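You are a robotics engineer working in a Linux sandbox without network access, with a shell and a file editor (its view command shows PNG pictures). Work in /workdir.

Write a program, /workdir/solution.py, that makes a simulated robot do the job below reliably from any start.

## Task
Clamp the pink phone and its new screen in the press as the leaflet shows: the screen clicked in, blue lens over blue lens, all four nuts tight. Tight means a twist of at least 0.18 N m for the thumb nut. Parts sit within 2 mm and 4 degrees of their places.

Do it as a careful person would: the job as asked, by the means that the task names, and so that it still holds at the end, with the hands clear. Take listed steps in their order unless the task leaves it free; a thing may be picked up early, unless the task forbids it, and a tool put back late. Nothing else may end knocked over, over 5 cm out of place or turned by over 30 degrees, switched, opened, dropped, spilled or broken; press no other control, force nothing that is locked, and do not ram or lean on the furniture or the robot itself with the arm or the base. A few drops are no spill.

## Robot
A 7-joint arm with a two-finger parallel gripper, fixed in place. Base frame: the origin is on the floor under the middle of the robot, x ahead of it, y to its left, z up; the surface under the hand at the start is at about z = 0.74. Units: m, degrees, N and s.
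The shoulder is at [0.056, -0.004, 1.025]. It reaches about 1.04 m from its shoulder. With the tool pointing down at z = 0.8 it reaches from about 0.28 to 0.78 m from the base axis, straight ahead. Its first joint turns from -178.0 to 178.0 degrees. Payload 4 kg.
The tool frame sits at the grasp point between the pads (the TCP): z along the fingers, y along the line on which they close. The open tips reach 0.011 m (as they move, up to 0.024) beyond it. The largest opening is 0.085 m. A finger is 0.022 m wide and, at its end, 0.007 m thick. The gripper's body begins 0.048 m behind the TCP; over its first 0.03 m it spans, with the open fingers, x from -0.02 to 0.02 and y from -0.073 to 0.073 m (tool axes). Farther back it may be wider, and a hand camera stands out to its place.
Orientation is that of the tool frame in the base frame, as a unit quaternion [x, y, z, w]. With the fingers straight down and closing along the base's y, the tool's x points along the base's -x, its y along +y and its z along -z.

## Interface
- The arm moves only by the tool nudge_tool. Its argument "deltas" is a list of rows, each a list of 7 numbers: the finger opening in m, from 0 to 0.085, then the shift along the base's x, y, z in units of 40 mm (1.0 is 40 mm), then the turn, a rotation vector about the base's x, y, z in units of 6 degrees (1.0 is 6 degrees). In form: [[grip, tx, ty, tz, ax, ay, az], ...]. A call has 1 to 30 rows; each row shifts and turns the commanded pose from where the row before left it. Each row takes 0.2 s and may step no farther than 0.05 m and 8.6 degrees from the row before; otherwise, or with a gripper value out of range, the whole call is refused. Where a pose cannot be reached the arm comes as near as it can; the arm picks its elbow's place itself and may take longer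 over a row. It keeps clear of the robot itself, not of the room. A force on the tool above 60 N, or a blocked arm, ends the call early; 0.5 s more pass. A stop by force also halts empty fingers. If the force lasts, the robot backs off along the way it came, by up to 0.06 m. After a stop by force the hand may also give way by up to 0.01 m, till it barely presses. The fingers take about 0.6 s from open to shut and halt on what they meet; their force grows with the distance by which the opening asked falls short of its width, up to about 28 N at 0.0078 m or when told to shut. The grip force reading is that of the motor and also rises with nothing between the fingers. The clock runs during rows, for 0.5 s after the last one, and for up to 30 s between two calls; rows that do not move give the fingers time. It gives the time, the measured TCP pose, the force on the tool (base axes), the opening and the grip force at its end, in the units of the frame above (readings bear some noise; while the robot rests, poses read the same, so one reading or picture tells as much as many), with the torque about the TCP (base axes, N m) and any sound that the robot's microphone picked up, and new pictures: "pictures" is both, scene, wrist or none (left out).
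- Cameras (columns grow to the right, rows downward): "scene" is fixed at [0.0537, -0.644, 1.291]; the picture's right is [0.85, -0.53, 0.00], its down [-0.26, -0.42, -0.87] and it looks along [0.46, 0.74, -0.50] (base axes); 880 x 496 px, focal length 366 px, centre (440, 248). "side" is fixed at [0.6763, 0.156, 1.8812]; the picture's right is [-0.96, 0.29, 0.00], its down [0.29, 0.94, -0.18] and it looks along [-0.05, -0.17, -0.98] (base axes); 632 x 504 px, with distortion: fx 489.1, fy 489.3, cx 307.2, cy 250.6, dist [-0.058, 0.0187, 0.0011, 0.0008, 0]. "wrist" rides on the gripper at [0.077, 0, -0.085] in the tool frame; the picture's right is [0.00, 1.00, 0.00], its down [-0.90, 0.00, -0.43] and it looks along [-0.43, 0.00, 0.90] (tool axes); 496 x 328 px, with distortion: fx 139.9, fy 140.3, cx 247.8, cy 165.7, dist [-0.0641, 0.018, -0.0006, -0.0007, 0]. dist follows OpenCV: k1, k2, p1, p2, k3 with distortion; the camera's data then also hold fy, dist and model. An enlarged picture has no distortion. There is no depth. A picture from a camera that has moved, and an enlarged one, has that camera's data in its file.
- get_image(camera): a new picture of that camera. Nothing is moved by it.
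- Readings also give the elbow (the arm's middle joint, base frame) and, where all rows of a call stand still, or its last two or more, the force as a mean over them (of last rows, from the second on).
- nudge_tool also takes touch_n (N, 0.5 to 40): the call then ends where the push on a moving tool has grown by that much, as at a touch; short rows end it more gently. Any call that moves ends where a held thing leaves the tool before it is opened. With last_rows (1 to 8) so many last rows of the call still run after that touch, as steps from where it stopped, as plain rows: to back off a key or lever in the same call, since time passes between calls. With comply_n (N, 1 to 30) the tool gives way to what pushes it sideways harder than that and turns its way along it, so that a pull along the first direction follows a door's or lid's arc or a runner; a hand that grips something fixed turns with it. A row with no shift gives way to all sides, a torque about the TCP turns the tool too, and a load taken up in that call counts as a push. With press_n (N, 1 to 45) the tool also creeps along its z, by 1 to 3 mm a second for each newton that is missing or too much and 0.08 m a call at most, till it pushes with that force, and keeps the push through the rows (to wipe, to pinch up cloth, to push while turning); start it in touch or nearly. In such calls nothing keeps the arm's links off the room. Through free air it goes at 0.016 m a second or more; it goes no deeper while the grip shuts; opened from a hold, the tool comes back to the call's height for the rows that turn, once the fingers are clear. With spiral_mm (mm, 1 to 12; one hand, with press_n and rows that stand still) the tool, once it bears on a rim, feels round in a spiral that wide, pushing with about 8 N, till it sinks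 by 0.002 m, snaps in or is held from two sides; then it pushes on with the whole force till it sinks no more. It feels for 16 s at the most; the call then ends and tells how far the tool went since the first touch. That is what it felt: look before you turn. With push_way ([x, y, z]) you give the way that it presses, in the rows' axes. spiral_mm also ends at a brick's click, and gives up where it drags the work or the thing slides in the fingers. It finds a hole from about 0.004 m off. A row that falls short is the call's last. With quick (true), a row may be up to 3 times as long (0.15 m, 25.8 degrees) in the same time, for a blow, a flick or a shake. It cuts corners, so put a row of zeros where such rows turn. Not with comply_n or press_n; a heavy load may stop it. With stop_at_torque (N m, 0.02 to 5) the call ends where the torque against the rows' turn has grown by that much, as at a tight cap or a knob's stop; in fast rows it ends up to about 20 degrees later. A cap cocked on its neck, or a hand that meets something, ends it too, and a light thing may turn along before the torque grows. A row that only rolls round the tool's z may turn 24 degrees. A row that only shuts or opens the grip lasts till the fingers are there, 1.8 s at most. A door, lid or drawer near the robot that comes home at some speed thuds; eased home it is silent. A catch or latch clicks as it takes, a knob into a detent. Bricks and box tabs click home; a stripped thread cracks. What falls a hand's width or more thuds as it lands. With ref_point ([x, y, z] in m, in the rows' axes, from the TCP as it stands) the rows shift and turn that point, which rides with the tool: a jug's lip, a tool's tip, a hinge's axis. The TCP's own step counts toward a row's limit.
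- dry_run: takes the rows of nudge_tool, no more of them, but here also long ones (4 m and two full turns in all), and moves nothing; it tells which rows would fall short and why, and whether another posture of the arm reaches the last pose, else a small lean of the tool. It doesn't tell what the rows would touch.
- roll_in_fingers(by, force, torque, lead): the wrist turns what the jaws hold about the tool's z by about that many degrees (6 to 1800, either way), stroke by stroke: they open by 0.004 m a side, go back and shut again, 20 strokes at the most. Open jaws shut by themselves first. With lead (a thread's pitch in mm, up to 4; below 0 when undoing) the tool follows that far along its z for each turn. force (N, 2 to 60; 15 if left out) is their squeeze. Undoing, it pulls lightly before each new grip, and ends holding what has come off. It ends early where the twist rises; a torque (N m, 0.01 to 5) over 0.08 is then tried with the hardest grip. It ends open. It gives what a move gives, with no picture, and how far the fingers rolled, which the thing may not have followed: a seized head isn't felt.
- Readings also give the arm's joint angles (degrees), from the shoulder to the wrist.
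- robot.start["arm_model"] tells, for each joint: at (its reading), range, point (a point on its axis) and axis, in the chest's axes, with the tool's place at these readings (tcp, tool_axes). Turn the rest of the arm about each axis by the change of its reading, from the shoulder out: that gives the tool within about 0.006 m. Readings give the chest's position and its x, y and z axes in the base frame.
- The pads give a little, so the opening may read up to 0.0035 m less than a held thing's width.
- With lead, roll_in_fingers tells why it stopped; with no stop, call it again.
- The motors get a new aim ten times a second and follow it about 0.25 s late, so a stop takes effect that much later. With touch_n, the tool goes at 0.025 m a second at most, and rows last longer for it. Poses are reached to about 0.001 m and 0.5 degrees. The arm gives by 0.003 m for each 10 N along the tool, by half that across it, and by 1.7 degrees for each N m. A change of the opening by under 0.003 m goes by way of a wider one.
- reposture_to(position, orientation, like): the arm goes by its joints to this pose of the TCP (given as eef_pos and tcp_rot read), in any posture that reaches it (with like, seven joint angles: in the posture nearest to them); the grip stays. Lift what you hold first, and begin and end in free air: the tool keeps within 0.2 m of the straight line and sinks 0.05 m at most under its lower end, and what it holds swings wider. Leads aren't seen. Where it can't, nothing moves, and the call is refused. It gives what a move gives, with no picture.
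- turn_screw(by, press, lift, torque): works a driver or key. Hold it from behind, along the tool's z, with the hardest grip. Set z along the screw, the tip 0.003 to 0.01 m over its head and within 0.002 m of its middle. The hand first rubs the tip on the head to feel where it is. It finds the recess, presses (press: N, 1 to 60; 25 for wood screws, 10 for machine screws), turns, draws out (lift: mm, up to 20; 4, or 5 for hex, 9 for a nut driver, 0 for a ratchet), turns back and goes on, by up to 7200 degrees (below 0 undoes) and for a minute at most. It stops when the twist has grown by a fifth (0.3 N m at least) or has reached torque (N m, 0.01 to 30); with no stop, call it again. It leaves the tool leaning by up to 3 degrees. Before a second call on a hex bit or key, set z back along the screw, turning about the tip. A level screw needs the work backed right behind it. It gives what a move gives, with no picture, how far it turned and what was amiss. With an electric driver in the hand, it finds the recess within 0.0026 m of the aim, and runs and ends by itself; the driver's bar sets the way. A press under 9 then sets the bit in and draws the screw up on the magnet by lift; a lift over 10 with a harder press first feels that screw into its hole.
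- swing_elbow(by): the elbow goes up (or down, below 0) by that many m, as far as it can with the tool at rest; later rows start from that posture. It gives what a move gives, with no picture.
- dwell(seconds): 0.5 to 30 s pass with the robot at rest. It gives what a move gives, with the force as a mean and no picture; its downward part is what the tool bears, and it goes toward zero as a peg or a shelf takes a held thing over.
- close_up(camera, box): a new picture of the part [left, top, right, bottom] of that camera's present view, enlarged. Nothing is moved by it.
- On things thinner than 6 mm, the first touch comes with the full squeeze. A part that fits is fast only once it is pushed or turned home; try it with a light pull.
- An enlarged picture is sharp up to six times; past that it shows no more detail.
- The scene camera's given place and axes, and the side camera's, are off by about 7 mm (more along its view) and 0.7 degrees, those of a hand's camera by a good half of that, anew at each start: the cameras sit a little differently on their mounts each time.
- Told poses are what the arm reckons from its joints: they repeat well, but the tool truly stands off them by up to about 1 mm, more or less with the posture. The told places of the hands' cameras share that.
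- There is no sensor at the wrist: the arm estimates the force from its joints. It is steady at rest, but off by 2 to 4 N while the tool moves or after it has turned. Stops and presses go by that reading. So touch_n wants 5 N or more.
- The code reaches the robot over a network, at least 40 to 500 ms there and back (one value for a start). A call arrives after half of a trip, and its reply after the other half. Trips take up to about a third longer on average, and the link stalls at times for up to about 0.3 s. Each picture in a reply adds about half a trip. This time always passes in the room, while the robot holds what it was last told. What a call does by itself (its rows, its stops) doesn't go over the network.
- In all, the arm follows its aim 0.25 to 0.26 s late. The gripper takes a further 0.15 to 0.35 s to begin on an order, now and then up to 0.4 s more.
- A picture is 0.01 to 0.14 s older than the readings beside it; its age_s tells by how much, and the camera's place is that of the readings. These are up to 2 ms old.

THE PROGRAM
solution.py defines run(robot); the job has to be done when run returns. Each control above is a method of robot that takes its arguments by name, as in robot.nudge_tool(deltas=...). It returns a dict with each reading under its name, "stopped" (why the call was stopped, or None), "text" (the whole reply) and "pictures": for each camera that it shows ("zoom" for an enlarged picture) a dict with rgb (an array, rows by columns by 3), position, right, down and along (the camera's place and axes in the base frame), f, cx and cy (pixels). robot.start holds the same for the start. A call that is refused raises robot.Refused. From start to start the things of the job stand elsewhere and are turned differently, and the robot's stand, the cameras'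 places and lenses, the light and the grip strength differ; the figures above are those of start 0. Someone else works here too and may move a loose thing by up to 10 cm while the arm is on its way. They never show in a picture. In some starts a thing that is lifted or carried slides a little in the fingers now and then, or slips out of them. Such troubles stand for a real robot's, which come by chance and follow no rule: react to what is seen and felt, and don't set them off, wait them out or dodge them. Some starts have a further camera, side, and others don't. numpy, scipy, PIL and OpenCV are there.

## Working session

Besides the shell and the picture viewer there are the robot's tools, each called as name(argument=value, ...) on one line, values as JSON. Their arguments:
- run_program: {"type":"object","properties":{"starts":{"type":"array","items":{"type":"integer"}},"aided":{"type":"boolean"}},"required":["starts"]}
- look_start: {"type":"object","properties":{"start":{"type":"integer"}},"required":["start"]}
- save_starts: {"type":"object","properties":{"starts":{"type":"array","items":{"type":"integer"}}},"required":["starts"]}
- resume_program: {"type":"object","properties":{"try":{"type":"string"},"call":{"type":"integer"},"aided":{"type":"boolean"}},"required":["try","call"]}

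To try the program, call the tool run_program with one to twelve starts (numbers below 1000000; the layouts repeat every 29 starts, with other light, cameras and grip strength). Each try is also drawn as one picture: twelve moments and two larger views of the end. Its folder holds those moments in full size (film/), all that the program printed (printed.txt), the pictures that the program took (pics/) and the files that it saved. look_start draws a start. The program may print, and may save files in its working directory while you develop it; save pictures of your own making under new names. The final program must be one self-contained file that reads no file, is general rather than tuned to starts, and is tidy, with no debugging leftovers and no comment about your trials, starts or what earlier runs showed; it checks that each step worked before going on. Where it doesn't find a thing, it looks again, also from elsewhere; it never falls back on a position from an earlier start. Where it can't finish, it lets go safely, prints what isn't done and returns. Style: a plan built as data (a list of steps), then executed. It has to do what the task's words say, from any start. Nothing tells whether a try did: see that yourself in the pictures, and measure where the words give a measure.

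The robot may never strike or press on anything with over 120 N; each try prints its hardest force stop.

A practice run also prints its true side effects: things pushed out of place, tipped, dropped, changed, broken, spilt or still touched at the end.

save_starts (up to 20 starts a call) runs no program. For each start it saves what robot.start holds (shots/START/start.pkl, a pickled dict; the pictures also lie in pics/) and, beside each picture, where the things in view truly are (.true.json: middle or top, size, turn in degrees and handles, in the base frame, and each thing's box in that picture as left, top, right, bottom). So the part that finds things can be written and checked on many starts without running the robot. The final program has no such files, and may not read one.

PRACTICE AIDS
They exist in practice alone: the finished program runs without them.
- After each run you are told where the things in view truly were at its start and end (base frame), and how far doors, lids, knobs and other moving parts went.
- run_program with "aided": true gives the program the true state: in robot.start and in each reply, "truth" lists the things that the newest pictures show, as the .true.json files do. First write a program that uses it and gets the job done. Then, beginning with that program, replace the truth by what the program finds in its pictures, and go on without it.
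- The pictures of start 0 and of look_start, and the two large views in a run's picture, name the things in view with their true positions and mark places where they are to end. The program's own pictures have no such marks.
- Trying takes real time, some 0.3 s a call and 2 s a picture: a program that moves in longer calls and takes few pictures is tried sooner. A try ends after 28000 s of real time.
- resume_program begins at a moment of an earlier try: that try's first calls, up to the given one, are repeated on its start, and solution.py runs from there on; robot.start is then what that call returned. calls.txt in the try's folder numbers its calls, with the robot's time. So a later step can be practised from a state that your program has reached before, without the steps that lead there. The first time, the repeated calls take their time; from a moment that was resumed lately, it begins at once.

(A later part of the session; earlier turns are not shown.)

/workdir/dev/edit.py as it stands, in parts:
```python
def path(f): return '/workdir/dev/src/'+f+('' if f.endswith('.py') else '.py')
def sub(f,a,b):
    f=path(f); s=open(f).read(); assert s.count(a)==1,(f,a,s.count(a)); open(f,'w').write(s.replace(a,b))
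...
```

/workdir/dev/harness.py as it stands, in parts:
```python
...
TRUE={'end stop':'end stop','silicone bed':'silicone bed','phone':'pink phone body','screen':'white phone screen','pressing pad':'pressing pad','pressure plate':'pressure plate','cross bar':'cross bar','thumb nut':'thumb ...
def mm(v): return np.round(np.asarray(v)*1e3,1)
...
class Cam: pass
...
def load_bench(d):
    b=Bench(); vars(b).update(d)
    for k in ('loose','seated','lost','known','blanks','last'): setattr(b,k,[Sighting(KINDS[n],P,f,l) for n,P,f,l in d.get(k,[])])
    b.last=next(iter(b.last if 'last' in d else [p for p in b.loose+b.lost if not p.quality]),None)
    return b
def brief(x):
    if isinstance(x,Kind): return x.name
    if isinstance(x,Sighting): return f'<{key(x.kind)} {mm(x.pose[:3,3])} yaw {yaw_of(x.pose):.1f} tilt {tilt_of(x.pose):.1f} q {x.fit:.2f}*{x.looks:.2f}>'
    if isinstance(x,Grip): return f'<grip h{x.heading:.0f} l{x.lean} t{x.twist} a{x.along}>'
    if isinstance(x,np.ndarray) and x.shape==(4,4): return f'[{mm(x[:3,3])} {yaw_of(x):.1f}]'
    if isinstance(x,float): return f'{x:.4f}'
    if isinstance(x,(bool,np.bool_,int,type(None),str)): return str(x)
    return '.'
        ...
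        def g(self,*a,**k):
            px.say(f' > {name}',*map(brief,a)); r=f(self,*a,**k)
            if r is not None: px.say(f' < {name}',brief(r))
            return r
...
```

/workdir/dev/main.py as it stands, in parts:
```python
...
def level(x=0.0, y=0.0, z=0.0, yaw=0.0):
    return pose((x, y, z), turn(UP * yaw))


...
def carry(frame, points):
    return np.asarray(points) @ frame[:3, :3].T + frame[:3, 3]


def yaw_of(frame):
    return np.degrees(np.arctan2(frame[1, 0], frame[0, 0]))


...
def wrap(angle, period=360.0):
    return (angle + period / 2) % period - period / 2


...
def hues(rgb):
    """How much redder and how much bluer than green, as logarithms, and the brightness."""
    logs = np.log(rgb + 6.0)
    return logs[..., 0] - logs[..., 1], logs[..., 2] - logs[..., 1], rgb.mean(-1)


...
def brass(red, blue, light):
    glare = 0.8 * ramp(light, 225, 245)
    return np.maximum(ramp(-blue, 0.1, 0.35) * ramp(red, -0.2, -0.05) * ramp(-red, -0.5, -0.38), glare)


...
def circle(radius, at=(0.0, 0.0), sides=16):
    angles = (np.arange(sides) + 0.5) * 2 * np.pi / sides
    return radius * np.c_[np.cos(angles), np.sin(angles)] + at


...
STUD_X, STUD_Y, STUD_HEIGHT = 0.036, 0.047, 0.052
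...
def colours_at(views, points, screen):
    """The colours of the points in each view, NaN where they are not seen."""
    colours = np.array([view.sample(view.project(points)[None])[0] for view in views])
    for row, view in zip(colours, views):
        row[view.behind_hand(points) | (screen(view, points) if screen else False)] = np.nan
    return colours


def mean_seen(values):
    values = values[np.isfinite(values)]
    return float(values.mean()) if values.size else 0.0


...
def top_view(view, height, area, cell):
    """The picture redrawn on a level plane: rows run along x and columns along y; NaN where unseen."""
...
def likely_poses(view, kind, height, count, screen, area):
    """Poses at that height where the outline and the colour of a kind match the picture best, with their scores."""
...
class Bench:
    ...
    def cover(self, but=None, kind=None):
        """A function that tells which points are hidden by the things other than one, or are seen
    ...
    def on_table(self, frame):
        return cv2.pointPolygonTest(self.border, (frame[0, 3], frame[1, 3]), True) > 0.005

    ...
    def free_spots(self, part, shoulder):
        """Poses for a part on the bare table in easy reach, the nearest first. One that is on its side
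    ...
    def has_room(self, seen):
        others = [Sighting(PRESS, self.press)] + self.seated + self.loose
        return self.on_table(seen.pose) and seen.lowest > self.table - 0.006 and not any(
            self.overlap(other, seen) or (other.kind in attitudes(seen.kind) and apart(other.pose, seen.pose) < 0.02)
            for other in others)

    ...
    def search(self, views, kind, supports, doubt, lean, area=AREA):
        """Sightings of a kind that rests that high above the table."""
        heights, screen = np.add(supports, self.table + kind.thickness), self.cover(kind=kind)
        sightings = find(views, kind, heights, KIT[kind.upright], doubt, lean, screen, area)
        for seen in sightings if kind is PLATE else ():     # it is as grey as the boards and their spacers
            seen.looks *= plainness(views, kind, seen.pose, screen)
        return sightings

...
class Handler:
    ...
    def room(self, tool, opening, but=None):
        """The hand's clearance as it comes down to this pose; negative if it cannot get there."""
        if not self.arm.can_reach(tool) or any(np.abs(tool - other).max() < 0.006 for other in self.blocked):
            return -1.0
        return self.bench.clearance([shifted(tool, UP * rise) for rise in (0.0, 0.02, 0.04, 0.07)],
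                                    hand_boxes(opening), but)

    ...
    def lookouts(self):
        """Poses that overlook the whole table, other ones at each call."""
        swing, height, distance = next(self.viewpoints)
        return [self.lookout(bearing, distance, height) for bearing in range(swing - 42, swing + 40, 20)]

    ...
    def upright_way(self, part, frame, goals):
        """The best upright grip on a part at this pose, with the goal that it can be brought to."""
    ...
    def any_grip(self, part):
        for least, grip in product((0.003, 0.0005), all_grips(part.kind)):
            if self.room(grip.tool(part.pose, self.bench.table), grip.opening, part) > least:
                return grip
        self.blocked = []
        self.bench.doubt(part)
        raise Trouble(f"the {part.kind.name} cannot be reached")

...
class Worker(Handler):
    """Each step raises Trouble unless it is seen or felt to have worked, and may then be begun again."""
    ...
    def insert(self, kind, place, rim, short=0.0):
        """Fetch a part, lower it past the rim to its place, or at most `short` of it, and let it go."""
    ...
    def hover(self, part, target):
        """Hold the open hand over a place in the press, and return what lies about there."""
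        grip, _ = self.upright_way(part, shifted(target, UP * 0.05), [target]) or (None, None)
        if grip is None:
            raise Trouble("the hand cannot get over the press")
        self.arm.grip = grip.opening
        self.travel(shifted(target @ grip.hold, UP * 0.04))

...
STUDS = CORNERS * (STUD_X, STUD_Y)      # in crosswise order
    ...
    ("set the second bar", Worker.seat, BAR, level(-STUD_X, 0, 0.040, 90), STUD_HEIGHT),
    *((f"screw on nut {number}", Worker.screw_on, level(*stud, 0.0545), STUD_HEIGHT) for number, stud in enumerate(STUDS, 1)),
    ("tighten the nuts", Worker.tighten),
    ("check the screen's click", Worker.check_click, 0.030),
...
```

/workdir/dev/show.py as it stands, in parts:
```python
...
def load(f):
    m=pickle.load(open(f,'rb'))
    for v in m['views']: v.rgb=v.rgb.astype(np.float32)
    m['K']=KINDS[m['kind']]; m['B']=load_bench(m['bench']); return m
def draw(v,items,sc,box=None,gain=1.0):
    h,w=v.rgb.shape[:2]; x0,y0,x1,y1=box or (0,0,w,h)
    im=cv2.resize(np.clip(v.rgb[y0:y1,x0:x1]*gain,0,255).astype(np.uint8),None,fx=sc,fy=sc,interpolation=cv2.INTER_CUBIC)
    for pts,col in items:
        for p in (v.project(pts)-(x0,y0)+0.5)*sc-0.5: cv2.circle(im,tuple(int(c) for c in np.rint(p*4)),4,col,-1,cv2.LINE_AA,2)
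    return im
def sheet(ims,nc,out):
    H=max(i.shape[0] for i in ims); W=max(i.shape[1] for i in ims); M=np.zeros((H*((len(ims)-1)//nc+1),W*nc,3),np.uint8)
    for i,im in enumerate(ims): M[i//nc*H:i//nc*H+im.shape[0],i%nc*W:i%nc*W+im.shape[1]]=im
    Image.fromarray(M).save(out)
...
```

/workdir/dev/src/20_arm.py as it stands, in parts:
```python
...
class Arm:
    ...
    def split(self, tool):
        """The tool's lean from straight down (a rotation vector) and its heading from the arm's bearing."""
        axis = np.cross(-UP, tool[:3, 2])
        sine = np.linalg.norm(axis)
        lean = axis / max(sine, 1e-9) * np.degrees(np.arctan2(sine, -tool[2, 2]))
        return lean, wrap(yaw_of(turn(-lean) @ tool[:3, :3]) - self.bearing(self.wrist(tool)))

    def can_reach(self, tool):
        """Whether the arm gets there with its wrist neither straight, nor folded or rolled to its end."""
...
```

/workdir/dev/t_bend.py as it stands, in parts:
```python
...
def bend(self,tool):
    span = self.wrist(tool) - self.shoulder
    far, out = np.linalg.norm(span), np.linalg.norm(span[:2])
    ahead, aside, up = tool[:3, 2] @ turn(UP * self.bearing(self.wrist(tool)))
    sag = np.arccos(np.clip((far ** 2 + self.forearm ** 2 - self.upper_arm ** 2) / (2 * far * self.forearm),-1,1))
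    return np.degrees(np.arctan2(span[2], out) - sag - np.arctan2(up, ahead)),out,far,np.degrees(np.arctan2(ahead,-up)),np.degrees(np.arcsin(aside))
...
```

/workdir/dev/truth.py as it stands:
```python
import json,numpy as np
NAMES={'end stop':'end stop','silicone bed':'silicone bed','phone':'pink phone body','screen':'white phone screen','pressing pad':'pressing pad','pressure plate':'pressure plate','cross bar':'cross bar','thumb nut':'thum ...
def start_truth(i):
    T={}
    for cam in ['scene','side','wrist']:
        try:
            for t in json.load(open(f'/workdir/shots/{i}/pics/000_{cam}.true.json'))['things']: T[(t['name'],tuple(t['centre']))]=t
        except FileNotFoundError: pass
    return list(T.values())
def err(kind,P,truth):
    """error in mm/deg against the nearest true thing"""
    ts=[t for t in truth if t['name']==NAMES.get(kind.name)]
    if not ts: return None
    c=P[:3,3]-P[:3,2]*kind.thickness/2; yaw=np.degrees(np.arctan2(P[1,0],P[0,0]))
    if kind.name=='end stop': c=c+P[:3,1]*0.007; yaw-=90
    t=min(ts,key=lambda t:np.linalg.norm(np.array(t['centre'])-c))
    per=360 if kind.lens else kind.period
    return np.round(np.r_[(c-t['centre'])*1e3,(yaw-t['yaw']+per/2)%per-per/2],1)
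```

```bash
cd /workdir/dev; diff src_v2/20_arm.py src/20_arm.py; cat > t_aside.py <<'E'
import sys,glob,time,pickle
from harness import *
from t_bendf import bend
class R: pass
def worker(f):
    st=pickle.load(open(f,'rb')); n=int(f.split('start')[1].split('/')[0])%29
    r=R(); r.start=pickle.load(open(f'/workdir/shots/{n}/start.pkl','rb'))
    w=Worker(r); w.bench=load_bench(st['bench']); return w
if __name__=='__main__':
  for f in sorted(glob.glob('/workdir/runs/02[56]_start*/state_1.pkl')):
    w=worker(f); b=w.bench; out=[]
    for p in b.loose:
        goals=[b.press@level(yaw=y) for y in ([0] if p.kind.lens else (0,90,180,270))]
        if w.upright_way(p,p.pose,goals): continue
        t=time.process_time()
        try: g=w.any_grip(p)
        except Trouble as e: out.append(f'{p.kind.name} UNREACH'); continue
        for k,spot in enumerate(b.free_spots(p,w.arm.shoulder)):
            tool=spot@g.hold
            if w.room(tool,g.width+0.01,p)>0.003 and w.upright_way(p,spot,goals): 
                out.append(f'{p.kind.name} {brief(g)} spot#{k} r={np.linalg.norm(spot[:2,3]-w.arm.shoulder[:2]):.2f} swing {wrap(yaw_of(spot)-yaw_of(p.pose)):.0f} bend {bend(w.arm,tool)[0]:.0f} aside {bend(w.arm,tool)[4]:.0f} {time.process_time()-t:.0f}s'); break
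        else: out.append(f'{p.kind.name} {brief(g)} NOSPOT {time.process_time()-t:.0f}s')
    print(f.split('/')[3],' | '.join(out),flush=True)
E
sed -n '/^def bend/,/^    return/p' t_bend.py > /tmp/b.py; (echo "from main import *"; cat /tmp/b.py) > t_bendf.py; OMP_NUM_THREADS=1 python3 t_aside.py
```

```text
42c42
<         self.reach = np.linalg.norm(joints[3] - joints[1]) + np.linalg.norm(joints[5] - joints[3]) - 0.018
---
>         self.upper_arm, self.forearm = np.linalg.norm(np.diff(joints[1:6:2], axis=0), axis=1)
65a66
>         """Whether the arm gets there with its wrist neither straight, nor folded or rolled to its end."""
67,68c68,74
<         return (np.linalg.norm(span) < self.reach and np.linalg.norm(span[:2]) > 0.25
<                 and abs(self.split(tool)[1]) < ROLL_LIMIT)
---
>         far, out = np.linalg.norm(span), np.linalg.norm(span[:2])
>         if far > self.upper_arm + self.forearm - 0.018 or out < 0.25:
>             return False
>         ahead, aside, up = tool[:3, 2] @ turn(UP * self.bearing(self.wrist(tool)))
>         sag = np.arccos((far ** 2 + self.forearm ** 2 - self.upper_arm ** 2) / (2 * far * self.forearm))
>         bend = np.degrees(np.arctan2(span[2], out) - sag - np.arctan2(up, ahead))
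>         return 8 < bend < 112 and abs(self.split(tool)[1]) + np.degrees(np.arcsin(abs(aside))) < ROLL_LIMIT
75a82,87
> 
>     def reposture(self, tool):
>         """Go to this pose by the joints, with the elbow up and the wrist bent down."""
>         self.command("reposture_to", position=tool[:3, 3].tolist(),
>                      orientation=Rotation.from_matrix(tool[:3, :3]).as_quat().tolist(),
>                      like=[self.bearing(tool[:3, 3]), 35, 0, 60, 0, 80, 90])
025_start29 end stop <grip h90 l33 t0 a0.0> spot#0 r=0.64 swing 0 bend 22 aside 29 0s | cross bar <grip h0 l-15 t0 a0.0> spot#0 r=0.64 swing 0 bend 39 aside -11 0s
025_start30 end stop <grip h0 l15 t0 a0.0> spot#0 r=0.57 swing 0 bend 21 aside -3 0s | screen <grip h0 l-24 t0 a0.0> spot#0 r=0.47 swing 0 bend 9 aside 21 0s | end stop <grip h90 l21 t0 a0.0> spot#0 r=0.65 swing 0 bend 20 aside 5 0s
025_start31 end stop <grip h180 l27 t0 a0.0> spot#3 r=0.52 swing -60 bend 27 aside -27 0s | screen <grip h0 l-6 t0 a0.0> spot#0 r=0.41 swing 0 bend 20 aside 5 0s
025_start32 end stop <grip h90 l51 t0 a0.0> spot#0 r=0.64 swing 0 bend 18 aside -49 0s | cross bar <grip h0 l-3 t0 a0.0> spot#0 r=0.57 swing 0 bend 45 aside -2 0s
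025_start33 thumb nut <grip h0 l6 t0 a0.0> spot#0 r=0.56 swing 0 bend 37 aside -2 0s | end stop <grip h0 l42 t10 a0.0> spot#1 r=0.57 swing -30 bend 30 aside -42 0s | screen <grip h0 l-18 t0 a0.0> spot#0 r=0.52 swing 0 bend 15 aside 12 0s | phone <grip h0 l-6 t0 a0.0> spot#0 r=0.52 swing 0 bend 33 aside 4 0s
025_start34 end stop <grip h180 l42 t0 a0.0> spot#2 r=0.49 swing 30 bend 12 aside 42 0s | screen <grip h0 l-15 t0 a0.0> spot#0 r=0.44 swing 0 bend 17 aside 14 0s
025_start35 end stop <grip h0 l30 t0 a0.0> spot#1 r=0.65 swing -30 bend 12 aside -19 0s
025_start36 thumb nut <grip h0 l3 t0 a0.0> spot#0 r=0.55 swing 0 bend 41 aside -1 0s | end stop <grip h90 l6 t0 a0.0> spot#0 r=0.64 swing 0 bend 48 aside 2 0s | end stop <grip h-90 l45 t0 a0.0> spot#1 r=0.52 swing -30 bend 13 aside -45 0s | screen <grip h0 l-6 t0 a0.0> spot#0 r=0.46 swing 0 bend 27 aside 5 0s
025_start37 end stop <grip h0 l18 t0 a0.0> spot#1 r=0.47 swing -30 bend 11 aside -13 0s | screen <grip h0 l-30 t0 a0.0> spot#0 r=0.45 swing 0 bend 15 aside 30 0s
025_start38 end stop <grip h90 l18 t0 a0.0> spot#0 r=0.65 swing 0 bend 39 aside -15 0s
025_start39 end stop <grip h-90 l39 t0 a0.0> spot#1 r=0.58 swing -30 bend 39 aside -39 0s | screen <grip h0 l-18 t0 a0.0> spot#0 r=0.46 swing 0 bend 26 aside 18 0s
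025_start40 end stop <grip h0 l30 t0 a0.0> spot#0 r=0.65 swing 0 bend 27 aside -26 0s | screen <grip h0 l-15 t0 a0.0> spot#0 r=0.42 swing 0 bend 16 aside 14 0s
026_start41 thumb nut <grip h0 l3 t0 a0.0> spot#1 r=0.54 swing -30 bend 41 aside -2 0s | screen <grip h0 l-9 t0 a0.0> spot#0 r=0.43 swing 0 bend 24 aside 9 0s
026_start42 end stop <grip h-90 l48 t0 a0.0> spot#1 r=0.65 swing -30 bend 32 aside -48 0s | end stop <grip h90 l9 t0 a0.0> spot#0 r=0.65 swing 0 bend 43 aside 2 0s
026_start43 end stop <grip h0 l30 t0 a0.0> spot#3 r=0.50 swing -60 bend 24 aside -30 0s | thumb nut <grip h0 l3 t0 a0.0> spot#0 r=0.65 swing 0 bend 57 aside -2 0s
026_start58 end stop <grip h90 l33 t0 a0.0> spot#0 r=0.64 swing 0 bend 21 aside 29 0s | cross bar <grip h0 l-12 t0 a0.0> spot#0 r=0.64 swing 0 bend 43 aside -9 0s
026_start59 end stop <grip h0 l15 t0 a0.0> spot#0 r=0.59 swing 0 bend 24 aside -3 0s | screen <grip h0 l-24 t0 a0.0> spot#0 r=0.48 swing 0 bend 9 aside 21 0s | end stop <grip h90 l12 t0 a0.0> spot#0 r=0.64 swing 0 bend 37 aside 2 0s
026_start60 end stop <grip h180 l27 t0 a0.0> spot#3 r=0.52 swing -60 bend 27 aside -27 0s | screen <grip h0 l-6 t0 a0.0> spot#0 r=0.43 swing 0 bend 22 aside 5 0s
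026_start61 end stop <grip h90 l51 t0 a0.0> spot#0 r=0.64 swing 0 bend 17 aside -49 0s
026_start62 end stop <grip h0 l42 t10 a0.0> spot#1 r=0.57 swing -30 bend 29 aside -42 0s | thumb nut <grip h0 l6 t0 a0.0> spot#0 r=0.56 swing 0 bend 37 aside -2 0s | screen <grip h0 l-18 t0 a0.0> spot#0 r=0.52 swing 0 bend 16 aside 12 0s | phone <grip h0 l-6 t0 a0.0> spot#0 r=0.51 swing 0 bend 32 aside 4 0s | thumb nut <grip h300 l51 t0 a0.0> spot#3 r=0.65 swing -60 bend 52 aside -51 0s
026_start63 screen <grip h0 l-15 t0 a0.0> spot#0 r=0.44 swing 0 bend 17 aside 14 0s | end stop <grip h180 l42 t0 a0.0> spot#3 r=0.65 swing -60 bend 29 aside -41 0s
026_start64 end stop <grip h0 l27 t0 a0.0> spot#1 r=0.65 swing -30 bend 17 aside -17 0s
026_start65 end stop <grip h-90 l42 t0 a0.0> spot#1 r=0.52 swing -30 bend 14 aside -42 0s | screen <grip h0 l-6 t0 a0.0> spot#0 r=0.46 swing 0 bend 27 aside 5 0s | thumb nut <grip h0 l3 t0 a0.0> spot#0 r=0.55 swing 0 bend 41 aside -1 0s | end stop <grip h90 l6 t0 a0.0> spot#0 r=0.64 swing 0 bend 48 aside 2 0s
026_start66 end stop <grip h0 l18 t0 a0.0> spot#1 r=0.48 swing -30 bend 12 aside -12 0s | screen <grip h0 l-30 t0 a0.0> spot#0 r=0.44 swing 0 bend 12 aside 30 0s
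```

```bash
cd /workdir; grep -n "stock\|thumb nut \[" runs/026_start62/trace.txt | grep -v "^[0-9]*: >" | head -60; cat dev/t_ghost.py; cat dev/show.py
```

```text
46:   stock0 cpu 26 missing []
49:     <thumb nut [523.9 237.5 755.2] yaw -2.1 tilt 0.0 q 1.00*1.00> true-seen=[ 0.1  0.5 -1.2] tilt 0
50:     <thumb nut [753.1 240.6 753.5] yaw 10.2 tilt 0.0 q 1.00*1.00> true-seen=[-0.1  0.4  0.5] tilt 0
54:     <thumb nut [457.7 147.6 754.5] yaw 19.1 tilt 0.0 q 0.95*1.00> true-seen=[ 0.3  0.4 -0.5] tilt 0
59:     <thumb nut [ 962.  -345.8  764.7] yaw 28.4 tilt 0.0 q 0.61*0.96> true-seen=[-417.   188.8  -10.7] tilt 0
118:   stock1 cpu 7 missing []
119:     <thumb nut [524.4 237.6 754.1] yaw -2.3 tilt 0.0 q 1.00*1.00> true-seen=[-0.4  0.4 -0.1] tilt 0
120:     <thumb nut [457.8 147.6 754.9] yaw 17.7 tilt 0.0 q 1.00*1.00> true-seen=[ 0.2  0.4 -0.9] tilt 0
121:     <thumb nut [752.9 240.7 754.1] yaw 7.2 tilt 0.0 q 1.00*1.00> true-seen=[ 0.1  0.3 -0.1] tilt 0
130:     <thumb nut [ 954.  -345.6  764.7] yaw 20.8 tilt 0.0 q 0.70*0.98> true-seen=[-409.   188.6  -10.7] tilt 0
304:   stock2 cpu 83 missing []
305:     <thumb nut [524.2 237.6 754.7] yaw -2.5 tilt 0.1 q 1.00*1.00> true-seen=[-0.2  0.4 -0.7] tilt 0
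307:     <thumb nut [752.8 240.6 754.2] yaw 8.9 tilt 0.1 q 0.97*1.00> true-seen=[ 0.2  0.4 -0.2] tilt 0
308:     <thumb nut [457.8 147.6 754.4] yaw 15.0 tilt 0.0 q 0.89*1.00> true-seen=[ 0.2  0.4 -0.4] tilt 0
315:     <thumb nut [ 544.8 -157.1  754. ] yaw 24.0 tilt 0.0 q 1.00*1.00> true-seen=[ 0.2  0.1 -0. ] tilt 0
382:   stock3 cpu 19 missing []
383:     <thumb nut [457.8 147.4 755.4] yaw 13.1 tilt 0.0 q 1.00*1.00> true-seen=[ 0.2  0.6 -1.4] tilt 0
384:     <thumb nut [ 545.4 -157.4  754. ] yaw 18.9 tilt 0.1 q 1.00*1.00> true-seen=[-0.4  0.4 -0. ] tilt 0
385:     <thumb nut [524.3 237.5 754.9] yaw -2.6 tilt 0.1 q 1.00*1.00> true-seen=[-0.3  0.5 -0.9] tilt 0
389:     <thumb nut [753.  240.2 753.9] yaw 2.6 tilt 0.3 q 0.83*1.00> true-seen=[-0.   0.8  0.1] tilt 0
769:   stock4 cpu 4 missing []
770:     <thumb nut [524.1 237.5 755.2] yaw -5.9 tilt 0.1 q 1.00*1.00> true-seen=[-0.1  0.5 -1.2] tilt 0
771:     <thumb nut [753.5 240.5 753.2] yaw -2.1 tilt 0.3 q 1.00*1.00> true-seen=[-0.5  0.5  0.8] tilt 0
773:     <thumb nut [457.8 147.5 754.7] yaw 14.0 tilt 0.1 q 0.89*1.00> true-seen=[ 0.2  0.5 -0.7] tilt 0
776:     <thumb nut [ 544.7 -157.   754.9] yaw 18.7 tilt 0.0 q 0.92*0.51> true-seen=[ 0.3 -0.  -0.9] tilt 0
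846:   stock5 cpu 72 missing []
847:     <thumb nut [457.8 147.6 754.4] yaw 14.6 tilt 0.1 q 1.00*1.00> true-seen=[ 0.2  0.4 -0.4] tilt 0
848:     <thumb nut [ 544.9 -157.4  754.3] yaw 19.6 tilt 0.1 q 1.00*1.00> true-seen=[ 0.1  0.4 -0.3] tilt 0
850:     <thumb nut [753.2 240.8 753.7] yaw 2.2 tilt 0.4 q 0.85*1.00> true-seen=[-0.3  0.3  0.3] tilt 0
1013:   stock6 cpu 11 missing []
1014:     <thumb nut [ 544.9 -157.3  754.5] yaw 23.0 tilt 0.0 q 1.00*1.00> true-seen=[ 0.1  0.3 -0.5] tilt 0
1015:     <thumb nut [752.9 240.9 753.7] yaw 0.5 tilt 0.4 q 1.00*1.00> true-seen=[0.  0.2 0.3] tilt 0
1016:     <thumb nut [457.7 147.5 754.2] yaw 13.6 tilt 0.1 q 0.86*1.00> true-seen=[ 0.3  0.5 -0.2] tilt 0
1018:     <thumb nut [516.5 234.2 754. ] yaw 25.3 tilt 0.0 q 0.96*1.00> true-seen=[ 0.5  0.8 -0. ] tilt 0
1128:   stock7 cpu 27 missing []
1129:     <thumb nut [ 545.1 -157.4  754.3] yaw 20.3 tilt 0.1 q 1.00*1.00> true-seen=[-0.2  0.4 -0.3] tilt 0
1130:     <thumb nut [753.  240.7 754. ] yaw 6.3 tilt 0.4 q 1.00*1.00> true-seen=[-0.   0.4 -0. ] tilt 0
1131:     <thumb nut [457.9 147.4 755. ] yaw 11.5 tilt 0.1 q 1.00*1.00> true-seen=[ 0.1  0.6 -1. ] tilt 0
1132:     <thumb nut [516.9 234.3 754.6] yaw 28.7 tilt 0.2 q 1.00*1.00> true-seen=[ 0.1  0.6 -0.6] tilt 0
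import sys
from show import *
def get(f):
    d=pickle.load(open('/workdir/runs/'+f+'.pkl','rb'))
    for v in d['views']: v.rgb=v.rgb.astype(np.float32)
    return d
ims=[]
d=get('026_start60/stock10')
for v in d['views'][5:8]: ims.append(draw(v,[],0.9))
d=get('026_start60/stock7')
for v in d['views'][5:8]: ims.append(draw(v,[(carry(level(.661,.430,.7602,89.8),PLATE.points[PLATE.role=='top'][::3]),(255,0,0))],0.9))
d=get('026_start60/stock6')
for v in d['views'][5:8]: ims.append(draw(v,[(carry(level(.294,.307,.748,90),PLATE.points[PLATE.role=='top'][::3]),(0,255,0))],0.9))
sheet(ims,3,'/tmp/a.png')
"""show.py OUT SCALE NCOLS file.pkl[:x0,y0,x1,y1] ... : fitted outlines over the pictures"""
import sys,pickle
from harness import *
from PIL import Image
def load(f):
    m=pickle.load(open(f,'rb'))
    for v in m['views']: v.rgb=v.rgb.astype(np.float32)
    m['K']=KINDS[m['kind']]; m['B']=load_bench(m['bench']); return m
def draw(v,items,sc,box=None,gain=1.0):
    h,w=v.rgb.shape[:2]; x0,y0,x1,y1=box or (0,0,w,h)
    im=cv2.resize(np.clip(v.rgb[y0:y1,x0:x1]*gain,0,255).astype(np.uint8),None,fx=sc,fy=sc,interpolation=cv2.INTER_CUBIC)
    for pts,col in items:
        for p in (v.project(pts)-(x0,y0)+0.5)*sc-0.5: cv2.circle(im,tuple(int(c) for c in np.rint(p*4)),4,col,-1,cv2.LINE_AA,2)
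    return im
def sheet(ims,nc,out):
    H=max(i.shape[0] for i in ims); W=max(i.shape[1] for i in ims); M=np.zeros((H*((len(ims)-1)//nc+1),W*nc,3),np.uint8)
    for i,im in enumerate(ims): M[i//nc*H:i//nc*H+im.shape[0],i%nc*W:i%nc*W+im.shape[1]]=im
    Image.fromarray(M).save(out)
if __name__=='__main__':
    out,sc,nc=sys.argv[1],float(sys.argv[2]),int(sys.argv[3]); ims=[]
    for a in sys.argv[4:]:
        f,_,b=a.partition(':'); m=load(f); K=m['K']; v=m['views'][0]
        ims.append(draw(v,[(carry(m['pose'],K.points[K.role!='foot']),(0,255,0))],sc,tuple(map(int,b.split(','))) if b else None,min(2.5,max(1,100/v.rgb.mean()))))
    sheet(ims,nc,out)
```

```bash
cd /workdir/dev; cat > /tmp/g.py <<'E'
import sys
sys.path.insert(0,'/workdir/dev')
from show import *
def get(f):
    d=pickle.load(open('/workdir/runs/'+f+'.pkl','rb'))
    for v in d['views']: v.rgb=v.rgb.astype(np.float32)
    return d
d=get('026_start62/stock0')
top=NUT.points[NUT.role=='top'][::8]
ims=[draw(v,[(carry(level(.962,-.3458,.7647),top*2),(255,0,0)),(carry(level(.5448,-.1571,.754),top*2),(0,255,0))],1.0) for v in d['views'][:4]]
sheet(ims,2,'/tmp/a.png')
b=load_bench(d['bench'])
for s in b.search(d['views'],NUT,(0.0,SPACER),0.002,0.0): print(brief(s),b.has_room(s))
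for i,v in enumerate(d['views']):
    print(i,[(round(float(s),2),mm(p[:2,3]).tolist()) for s,p in likely_poses(v,NUT,b.table+0.014+0.0055,12,b.cover(kind=NUT),AREA)])
E
python3 /tmp/g.py
```

```text
<thumb nut [523.9 237.5 755.2] yaw -2.1 tilt 0.0 q 1.00*1.00> True
<thumb nut [524.4 237.1 762.6] yaw -7.4 tilt 0.0 q 0.63*1.00> True
<thumb nut [457.7 147.6 754.5] yaw 19.1 tilt 0.0 q 0.95*1.00> True
<thumb nut [459.2 148.  759. ] yaw 19.2 tilt 0.0 q 0.74*1.00> True
<thumb nut [ 544.7 -156.9  754.8] yaw 17.8 tilt 0.0 q 0.94*0.46> True
<thumb nut [ 545.  -157.1  760.6] yaw 15.8 tilt 0.0 q 0.72*0.29> True
<thumb nut [753.1 240.6 753.5] yaw 10.2 tilt 0.0 q 1.00*1.00> True
<thumb nut [749.  240.3 763. ] yaw 15.1 tilt 0.0 q 0.59*1.00> True
<thumb nut [902.  325.6 754. ] yaw 21.3 tilt 0.0 q 0.00*0.00> True
<thumb nut [890.8 326.3 765. ] yaw 21.3 tilt 0.0 q 0.00*0.00> True
<thumb nut [ 552.3 -361.7  754.2] yaw 20.9 tilt 0.0 q 0.48*0.41> False
<thumb nut [ 547.  -367.7  764.9] yaw 15.1 tilt 0.0 q 0.43*0.27> False
<thumb nut [ 689.5 -362.4  752.6] yaw 15.0 tilt 0.0 q 0.43*0.48> False
<thumb nut [ 680.4 -368.   764.7] yaw 7.7 tilt 0.0 q 0.40*0.10> False
<thumb nut [ 844.7 -361.6  753.9] yaw 16.7 tilt 0.0 q 0.44*0.44> False
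<thumb nut [ 836.  -358.7  765.4] yaw 32.4 tilt 0.0 q 0.36*0.19> False
<thumb nut [ 591.5 -362.1  753.2] yaw 21.4 tilt 0.0 q 0.33*0.40> False
<thumb nut [ 595.9 -367.5  763.5] yaw 14.6 tilt 0.0 q 0.33*0.27> False
<thumb nut [ 972.9 -355.7  753.6] yaw 16.2 tilt 0.0 q 0.52*0.99> False
<thumb nut [ 962.  -345.8  764.7] yaw 28.4 tilt 0.0 q 0.61*0.96> True
<thumb nut [ 523.  -362.2  753.5] yaw 14.6 tilt 0.0 q 0.47*0.30> False
<thumb nut [ 517.5 -367.8  764.7] yaw 15.5 tilt 0.0 q 0.42*0.23> False
0 [(0.64, [551.0, -370.0]), (0.63, [685.2, -370.0]), (0.62, [590.6, -370.0]), (0.62, [520.2, -370.0]), (0.61, [654.4, -370.0]), (0.58, [397.0, -370.0]), (0.58, [463.0, -370.0]), (0.58, [313.4, -370.0]), (0.57, [278.2, -370.0]), (0.57, [709.4, -370.0]), (0.56, [353.0, -370.0]), (0.56, [753.4, -370.0])]
1 [(0.86, [544.4, -158.8]), (0.63, [841.4, -361.2]), (0.61, [317.8, -361.2]), (0.61, [966.8, -359.0]), (0.6, [797.4, -361.2]), (0.6, [524.6, -361.2]), (0.6, [595.0, -361.2]), (0.58, [555.4, -361.2]), (0.58, [359.6, -361.2]), (0.58, [689.6, -361.2]), (0.57, [403.6, -361.2]), (0.55, [966.8, -143.4])]
2 [(1.29, [546.6, -154.6]), (1.09, [460.8, 144.6]), (0.62, [969.0, -350.4]), (0.55, [969.0, -7.2]), (0.54, [599.4, -352.6]), (0.54, [843.6, -352.6]), (0.53, [661.0, -352.6]), (0.52, [691.8, -352.6]), (0.51, [969.0, -112.8]), (0.51, [799.6, -352.6]), (0.49, [969.0, -310.8]), (0.49, [969.0, -167.8])]
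3 [(1.32, [458.6, 147.3]), (1.26, [749.0, 239.7]), (1.22, [524.6, 237.5]), (0.57, [544.4, -147.5]), (0.49, [832.6, 217.7]), (0.49, [843.6, 255.1]), (0.46, [881.0, 358.5]), (0.46, [951.4, 338.7]), (0.42, [966.8, 288.1]), (0.42, [738.0, 41.7]), (0.42, [966.8, -110.1]), (0.4, [980.0, 332.1])]
4 [(1.35, [524.6, 240.2]), (1.29, [458.6, 152.2]), (1.22, [749.0, 242.4]), (0.64, [896.4, 326.0]), (0.57, [764.4, 788.0]), (0.57, [964.6, 471.2]), (0.57, [727.0, 788.0]), (0.51, [964.6, 535.0]), (0.5, [964.6, 587.8]), (0.49, [964.6, 631.8]), (0.48, [964.6, 504.2]), (0.48, [964.6, 561.4])]
```

View /tmp/a.png

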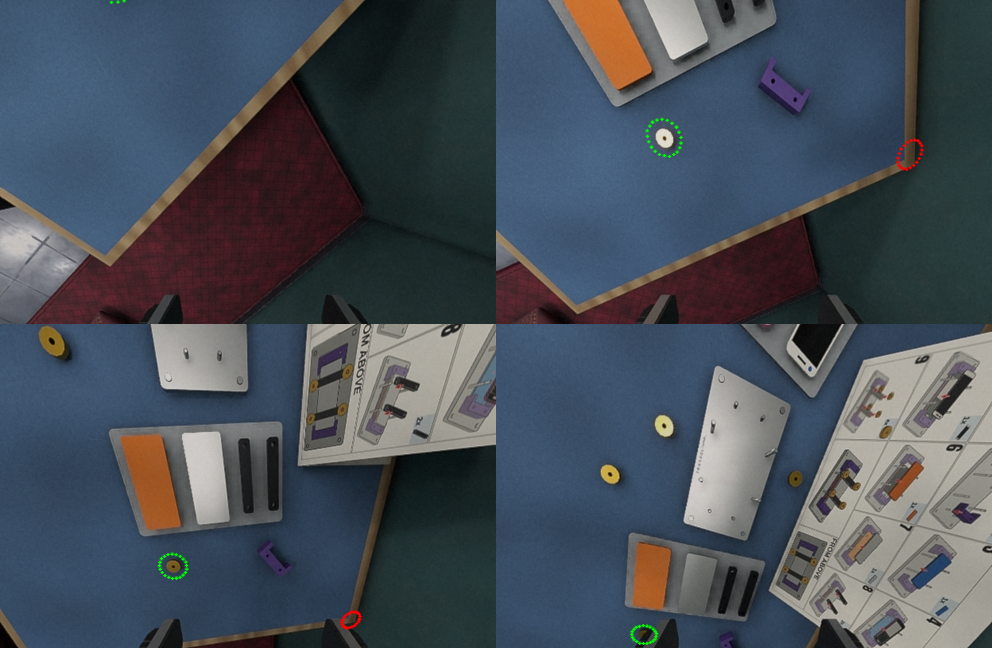

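```bash
cd /workdir/dev; cat > /tmp/g.py <<'E'
import sys,glob
sys.path.insert(0,'/workdir/dev')
from show import *
def get(f):
    d=pickle.load(open(f,'rb'))
    for v in d['views']: v.rgb=v.rgb.astype(np.float32)
    return d
rows=[]
for f in sorted(glob.glob('/workdir/runs/02[56]_start*/stock0.pkl')):
    d=get(f); b=load_bench(d['bench'])
    T=d['truth'] if isinstance(d['truth'],list) else d['truth']['things']
    T=[t for t in T if t['name'] in TRUE.values()]
    m=min((cv2.pointPolygonTest(b.border,tuple(map(float,t['centre'][:2])),True),t['name']) for t in T)
    low=[]
    for t in T:
        if t['name']!='thumb nut': continue
        c=colours_at(d['views'],carry(level(*t['centre'][:2],0.754),NUT.patch_points),b.cover())
        for r in c:
            if np.isfinite(r[:,0]).mean()>0.5:
                v=mean_seen(brass(*hues(r)))
                if v<0.55: low.append((round(v,2),np.nanmedian(r,0).astype(int).tolist()))
    print(f.split('/')[3],round(m[0],3),m[1],low)
E
python3 /tmp/g.py
```

```text
025_start29 0.138 end stop []
025_start30 0.122 end stop []
025_start31 0.122 silicone bed [(0.23, [235, 236, 217])]
025_start32 0.066 end stop []
025_start33 0.114 silicone bed []
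025_start34 0.107 end stop []
025_start35 0.093 end stop []
025_start36 0.159 silicone bed []
025_start37 0.044 thumb nut []
025_start38 0.147 end stop []
025_start39 0.123 thumb nut []
025_start40 0.084 thumb nut []
026_start41 0.13 end stop []
026_start42 0.096 end stop []
026_start43 0.088 thumb nut []
026_start58 0.129 end stop []
026_start59 0.128 thumb nut []
026_start60 0.113 silicone bed []
026_start61 0.066 end stop []
026_start62 0.119 silicone bed [(0.04, [221, 217, 203])]
026_start63 0.107 end stop []
026_start64 0.088 end stop []
026_start65 0.144 silicone bed []
026_start66 0.054 thumb nut []
```

```bash
cd /workdir/dev; cat edit.py build.sh; python3 - <<'E'
from edit import *
sub('20_arm.py','return 8 < bend < 112','return 5 < bend < 112')
sub('60_bench.py','(frame[0, 3], frame[1, 3]), True) > 0.005','(frame[0, 3], frame[1, 3]), True) > 0.02')
sub('75_build.py','"""Hold the open hand over a place in the press, and return what lies about there."""','"""Hold the open hand over a part\'s place in the press."""')
sub('80_plan.py','''    *((f"screw on nut {number}", Worker.screw_on, level(*stud, 0.0545), STUD_HEIGHT) for number, stud in enumerate(STUDS, 1)),''','''    *((f"screw on nut {number}", Worker.screw_on, level(*stud, 0.0545), STUD_HEIGHT)
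      for number, stud in enumerate(STUDS, 1)),''')
E
sh build.sh; awk 'length>120 {print FILENAME": "FNR": "length}' src/*.py; python3 -m pyflakes main.py 2>&1 | head; OMP_NUM_THREADS=1 timeout 550 python3 t_re.py '026_start43/stock[0-3]' '026_start62/stock0' '026_start60/stock[2-7]'
```

```text
def path(f): return '/workdir/dev/src/'+f+('' if f.endswith('.py') else '.py')
def sub(f,a,b):
    f=path(f); s=open(f).read(); assert s.count(a)==1,(f,a,s.count(a)); open(f,'w').write(s.replace(a,b))
def swap(f,start,end,new):
    f=path(f); s=open(f).read(); a=s.index(start); b=s.index(end,a) if end else len(s); open(f,'w').write(s[:a]+new+s[b:])
#!/bin/sh
cd /workdir/dev && cat src/*.py > main.py && python3 -m py_compile main.py
src/60_bench.py: 59: 121
python3.13: No module named pyflakes
026_start43/stock1 84s miss [] end stop#1 e=[-0.3 -1.3  0. ] tilt 85/87 q=0.95*1.00
026_start43/stock2 90s miss [] end stop#1 e=[-0.  -1.4 -0.5] tilt 89/90 q=0.97*1.00 | BAD thumb nut e=[  19.8 -126.9   11.2] tilt 0/0 q=0.64*0.65
026_start43/stock3 94s miss [] end stop#1 e=[-0.1 -0.9 -0.6] tilt 89/90 q=0.94*1.00
026_start60/stock2 8s miss ['silicone bed'] 
026_start60/stock6 30s miss [] BAD pressure plate e=[ 240.4 -382.     2.1] tilt 0/0 q=0.73*1.00
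026_start60/stock7 50s miss [] BAD pressure plate e=[ 246.2 -381.2    3.1] tilt 0/0 q=0.62*1.00
ok 5 cpu mean/max 12.0 26
```

```bash
cd /workdir/dev; cat > /tmp/g.py <<'E'
import sys
sys.path.insert(0,'/workdir/dev')
from show import *
def get(f):
    d=pickle.load(open('/workdir/runs/'+f+'.pkl','rb'))
    for v in d['views']: v.rgb=v.rgb.astype(np.float32)
    return d
ims=[]
for f,K in (('026_start43/stock2',NUT),('026_start60/stock6',PLATE),('026_start60/stock2',BED)):
    d=get(f); b=load_bench(d['bench']); print(f,'last',brief(b.last),[brief(p) for p in b.loose if p.kind is K])
    T=d['truth'] if isinstance(d['truth'],list) else d['truth']['things']
    tr=[t for t in T if t['name']==TRUE[K.name]]; print([(t['centre'],t['tilt'],t['yaw']) for t in tr])
    ss=b.search(d['views'],K,(0.0,SPACER),0.002,0.0) if 0 else None
    b.loose=[p for p in b.loose if p.kind is not K]
    ss=b.search(d['views'],K,(0.0,SPACER),0.002,0.0)
    for s in sorted(ss,key=lambda s:-s.quality)[:7]: print('  ',brief(s),b.has_room(s))
    top=K.points[K.role=='top'][::5]
    for v in d['views'][1:4]+d['views'][5:]: ims.append(draw(v,[(carry(level(*t['centre'][:2],t['foot_top_z'][1],t['yaw']),top*1.3),(0,255,0)) for t in tr],0.7))
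    while len(ims)%6: ims.append(ims[-1]*0)
sheet(ims,3,'/tmp/a.png')
E
python3 /tmp/g.py
```

```text
026_start43/stock2 last <end stop#1 [ 565.  -190.   789.6] yaw 94.6 tilt 55.0 q 0.00*1.00> ['<thumb nut [729.4 106.2 754.3] yaw 11.2 tilt 0.0 q 1.00*1.00>', '<thumb nut [538.6 538.3 753.6] yaw 7.5 tilt 0.0 q 1.00*1.00>', '<thumb nut [415.1 158.3 754.9] yaw 28.4 tilt 0.0 q 1.00*1.00>', '<thumb nut [735.7 187.  754.1] yaw -2.0 tilt 0.0 q 0.99*1.00>']
[([0.537, 0.54, 0.747], 0, 156.0), ([0.415, 0.16, 0.747], 0, 134.0), ([0.735, 0.189, 0.747], 0, 11.0), ([0.728, 0.108, 0.747], 0, 108.0)]
   <thumb nut [729.3 106.2 754.8] yaw 18.7 tilt 0.0 q 1.00*1.00> True
   <thumb nut [735.5 187.1 754.9] yaw 19.7 tilt 0.0 q 1.00*1.00> True
   <thumb nut [414.3 157.9 754.3] yaw 24.8 tilt 0.0 q 1.00*1.00> True
   <thumb nut [420.3 163.2 765. ] yaw 24.9 tilt 0.0 q 1.00*1.00> True
   <thumb nut [728.2 106.9 762.2] yaw 12.7 tilt 0.0 q 0.64*1.00> True
   <thumb nut [734.1 185.7 762.9] yaw 18.1 tilt 0.0 q 0.63*1.00> True
   <thumb nut [557.2 413.1 765.3] yaw 23.4 tilt 0.0 q 0.65*0.63> True
026_start60/stock6 last <pressure plate [370.6 260.8 748.5] yaw -89.9 tilt 0.1 q 0.00*1.00> ['<pressure plate [370.6 260.8 748.5] yaw -89.9 tilt 0.1 q 0.00*1.00>']
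[([0.294, 0.307, 0.744], 0, 90.0)]
   <pressure plate [ 683.5 -111.2  746.5] yaw 84.7 tilt 0.0 q 0.79*1.00> False
   <pressure plate [534.4 -75.  750.1] yaw 85.2 tilt 0.0 q 0.73*1.00> True
   <pressure plate [540.1 -78.6 761.5] yaw 85.1 tilt 0.0 q 0.61*1.00> True
   <pressure plate [539.3 -85.6 761.1] yaw 85.0 tilt 0.0 q 0.59*1.00> True
   <pressure plate [ 686.  -100.3  759.9] yaw 85.3 tilt 0.0 q 0.49*1.00> False
   <pressure plate [532.8 -97.1 750.8] yaw 84.9 tilt 0.0 q 0.48*1.00> True
   <pressure plate [668.1 412.2 749.2] yaw 89.7 tilt 0.0 q 0.35*0.15> True
026_start60/stock2 last <end stop [519.9 275.7 780. ] yaw -149.9 tilt 0.1 q 0.00*1.00> ['<silicone bed [474.7 424.8 758.3] yaw 89.6 tilt 0.0 q 1.00*1.00>']
[([0.475, 0.424, 0.754], 0, -90.0)]
   <silicone bed [468.2 413.  746.1] yaw 89.7 tilt 0.0 q 0.00*0.79> False
   <silicone bed [473.  406.8 758.2] yaw 91.6 tilt 0.0 q 0.00*0.71> False
   <silicone bed [468.8 427.1 747.5] yaw 89.9 tilt 0.0 q 0.00*0.95> False
   <silicone bed [472.5 425.3 758.1] yaw 91.8 tilt 0.0 q 0.00*1.00> False
   <silicone bed [490.  428.8 747.6] yaw 75.2 tilt 0.0 q 0.00*0.84> False
   <silicone bed [488.7 424.  759. ] yaw 75.1 tilt 0.0 q 0.00*0.85> False
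```

View /tmp/a.png

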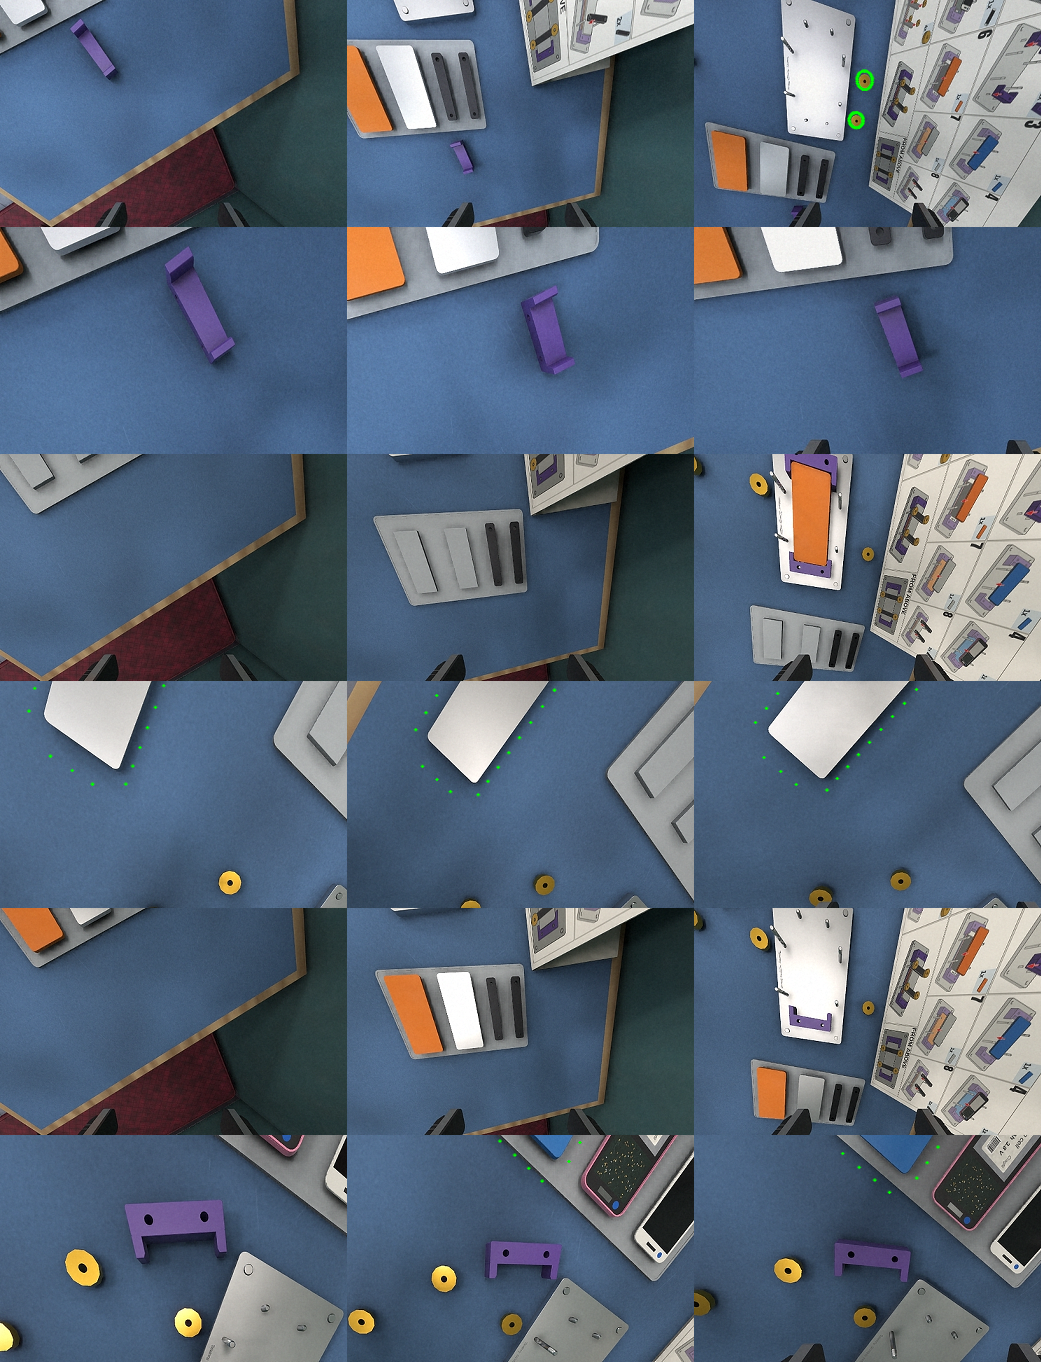

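```bash
cd /workdir/dev; cat > t_cover.py <<'E'
import sys,glob
from show import *
from t_aside import worker
from truth import *
w=worker('/workdir/runs/026_start60/state_1.pkl')
d=pickle.load(open('/workdir/runs/026_start60/stock0.pkl','rb')); v0=d['views'][0]
print(v0.rgb.shape,v0.focal,v0.centre)
def cover(tools):
    n=0
    for t in tools:
        v=copy.copy(v0); v.rgb=np.ones_like(v0.rgb,np.float32); v.tool=t; v.told=t@v0.camera.mount
        c,p=top_view(v,0.755,(0.1,1.05,-0.7,0.85),0.005); n=n+np.isfinite(c[...,0])
    return n
pts=[t['centre'][:2] for i in range(15) for t in start_truth(i) if t['name'] in TRUE.values()]
ims=[]
for k in range(4):
    tools=w.lookouts(); n=cover(tools); print([w.arm.can_reach(t) for t in tools])
    im=np.dstack([np.minimum(n*70,255)]*3).astype(np.uint8); im=cv2.resize(im,None,fx=2,fy=2,interpolation=cv2.INTER_NEAREST)
    for x,y in pts: cv2.circle(im,(int((y+0.7)*400),int((x-0.1)*400)),2,(255,0,0),-1)
    cv2.polylines(im,[np.int32([( (y+0.7)*400,(x-0.1)*400) for x,y in w.bench.border[:,0]])],True,(0,255,0))
    ims.append(im)
sheet(ims,2,'/tmp/a.png')
E
python3 t_cover.py
```

```text
(324, 496, 3) 199.5 [246.4 257.8]
[np.True_, np.True_, np.True_, np.True_, np.True_]
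[np.True_, np.True_, np.True_, np.True_, np.True_]
[np.True_, np.True_, np.True_, np.True_, np.True_]
[np.True_, np.True_, np.True_, np.True_, np.True_]
```

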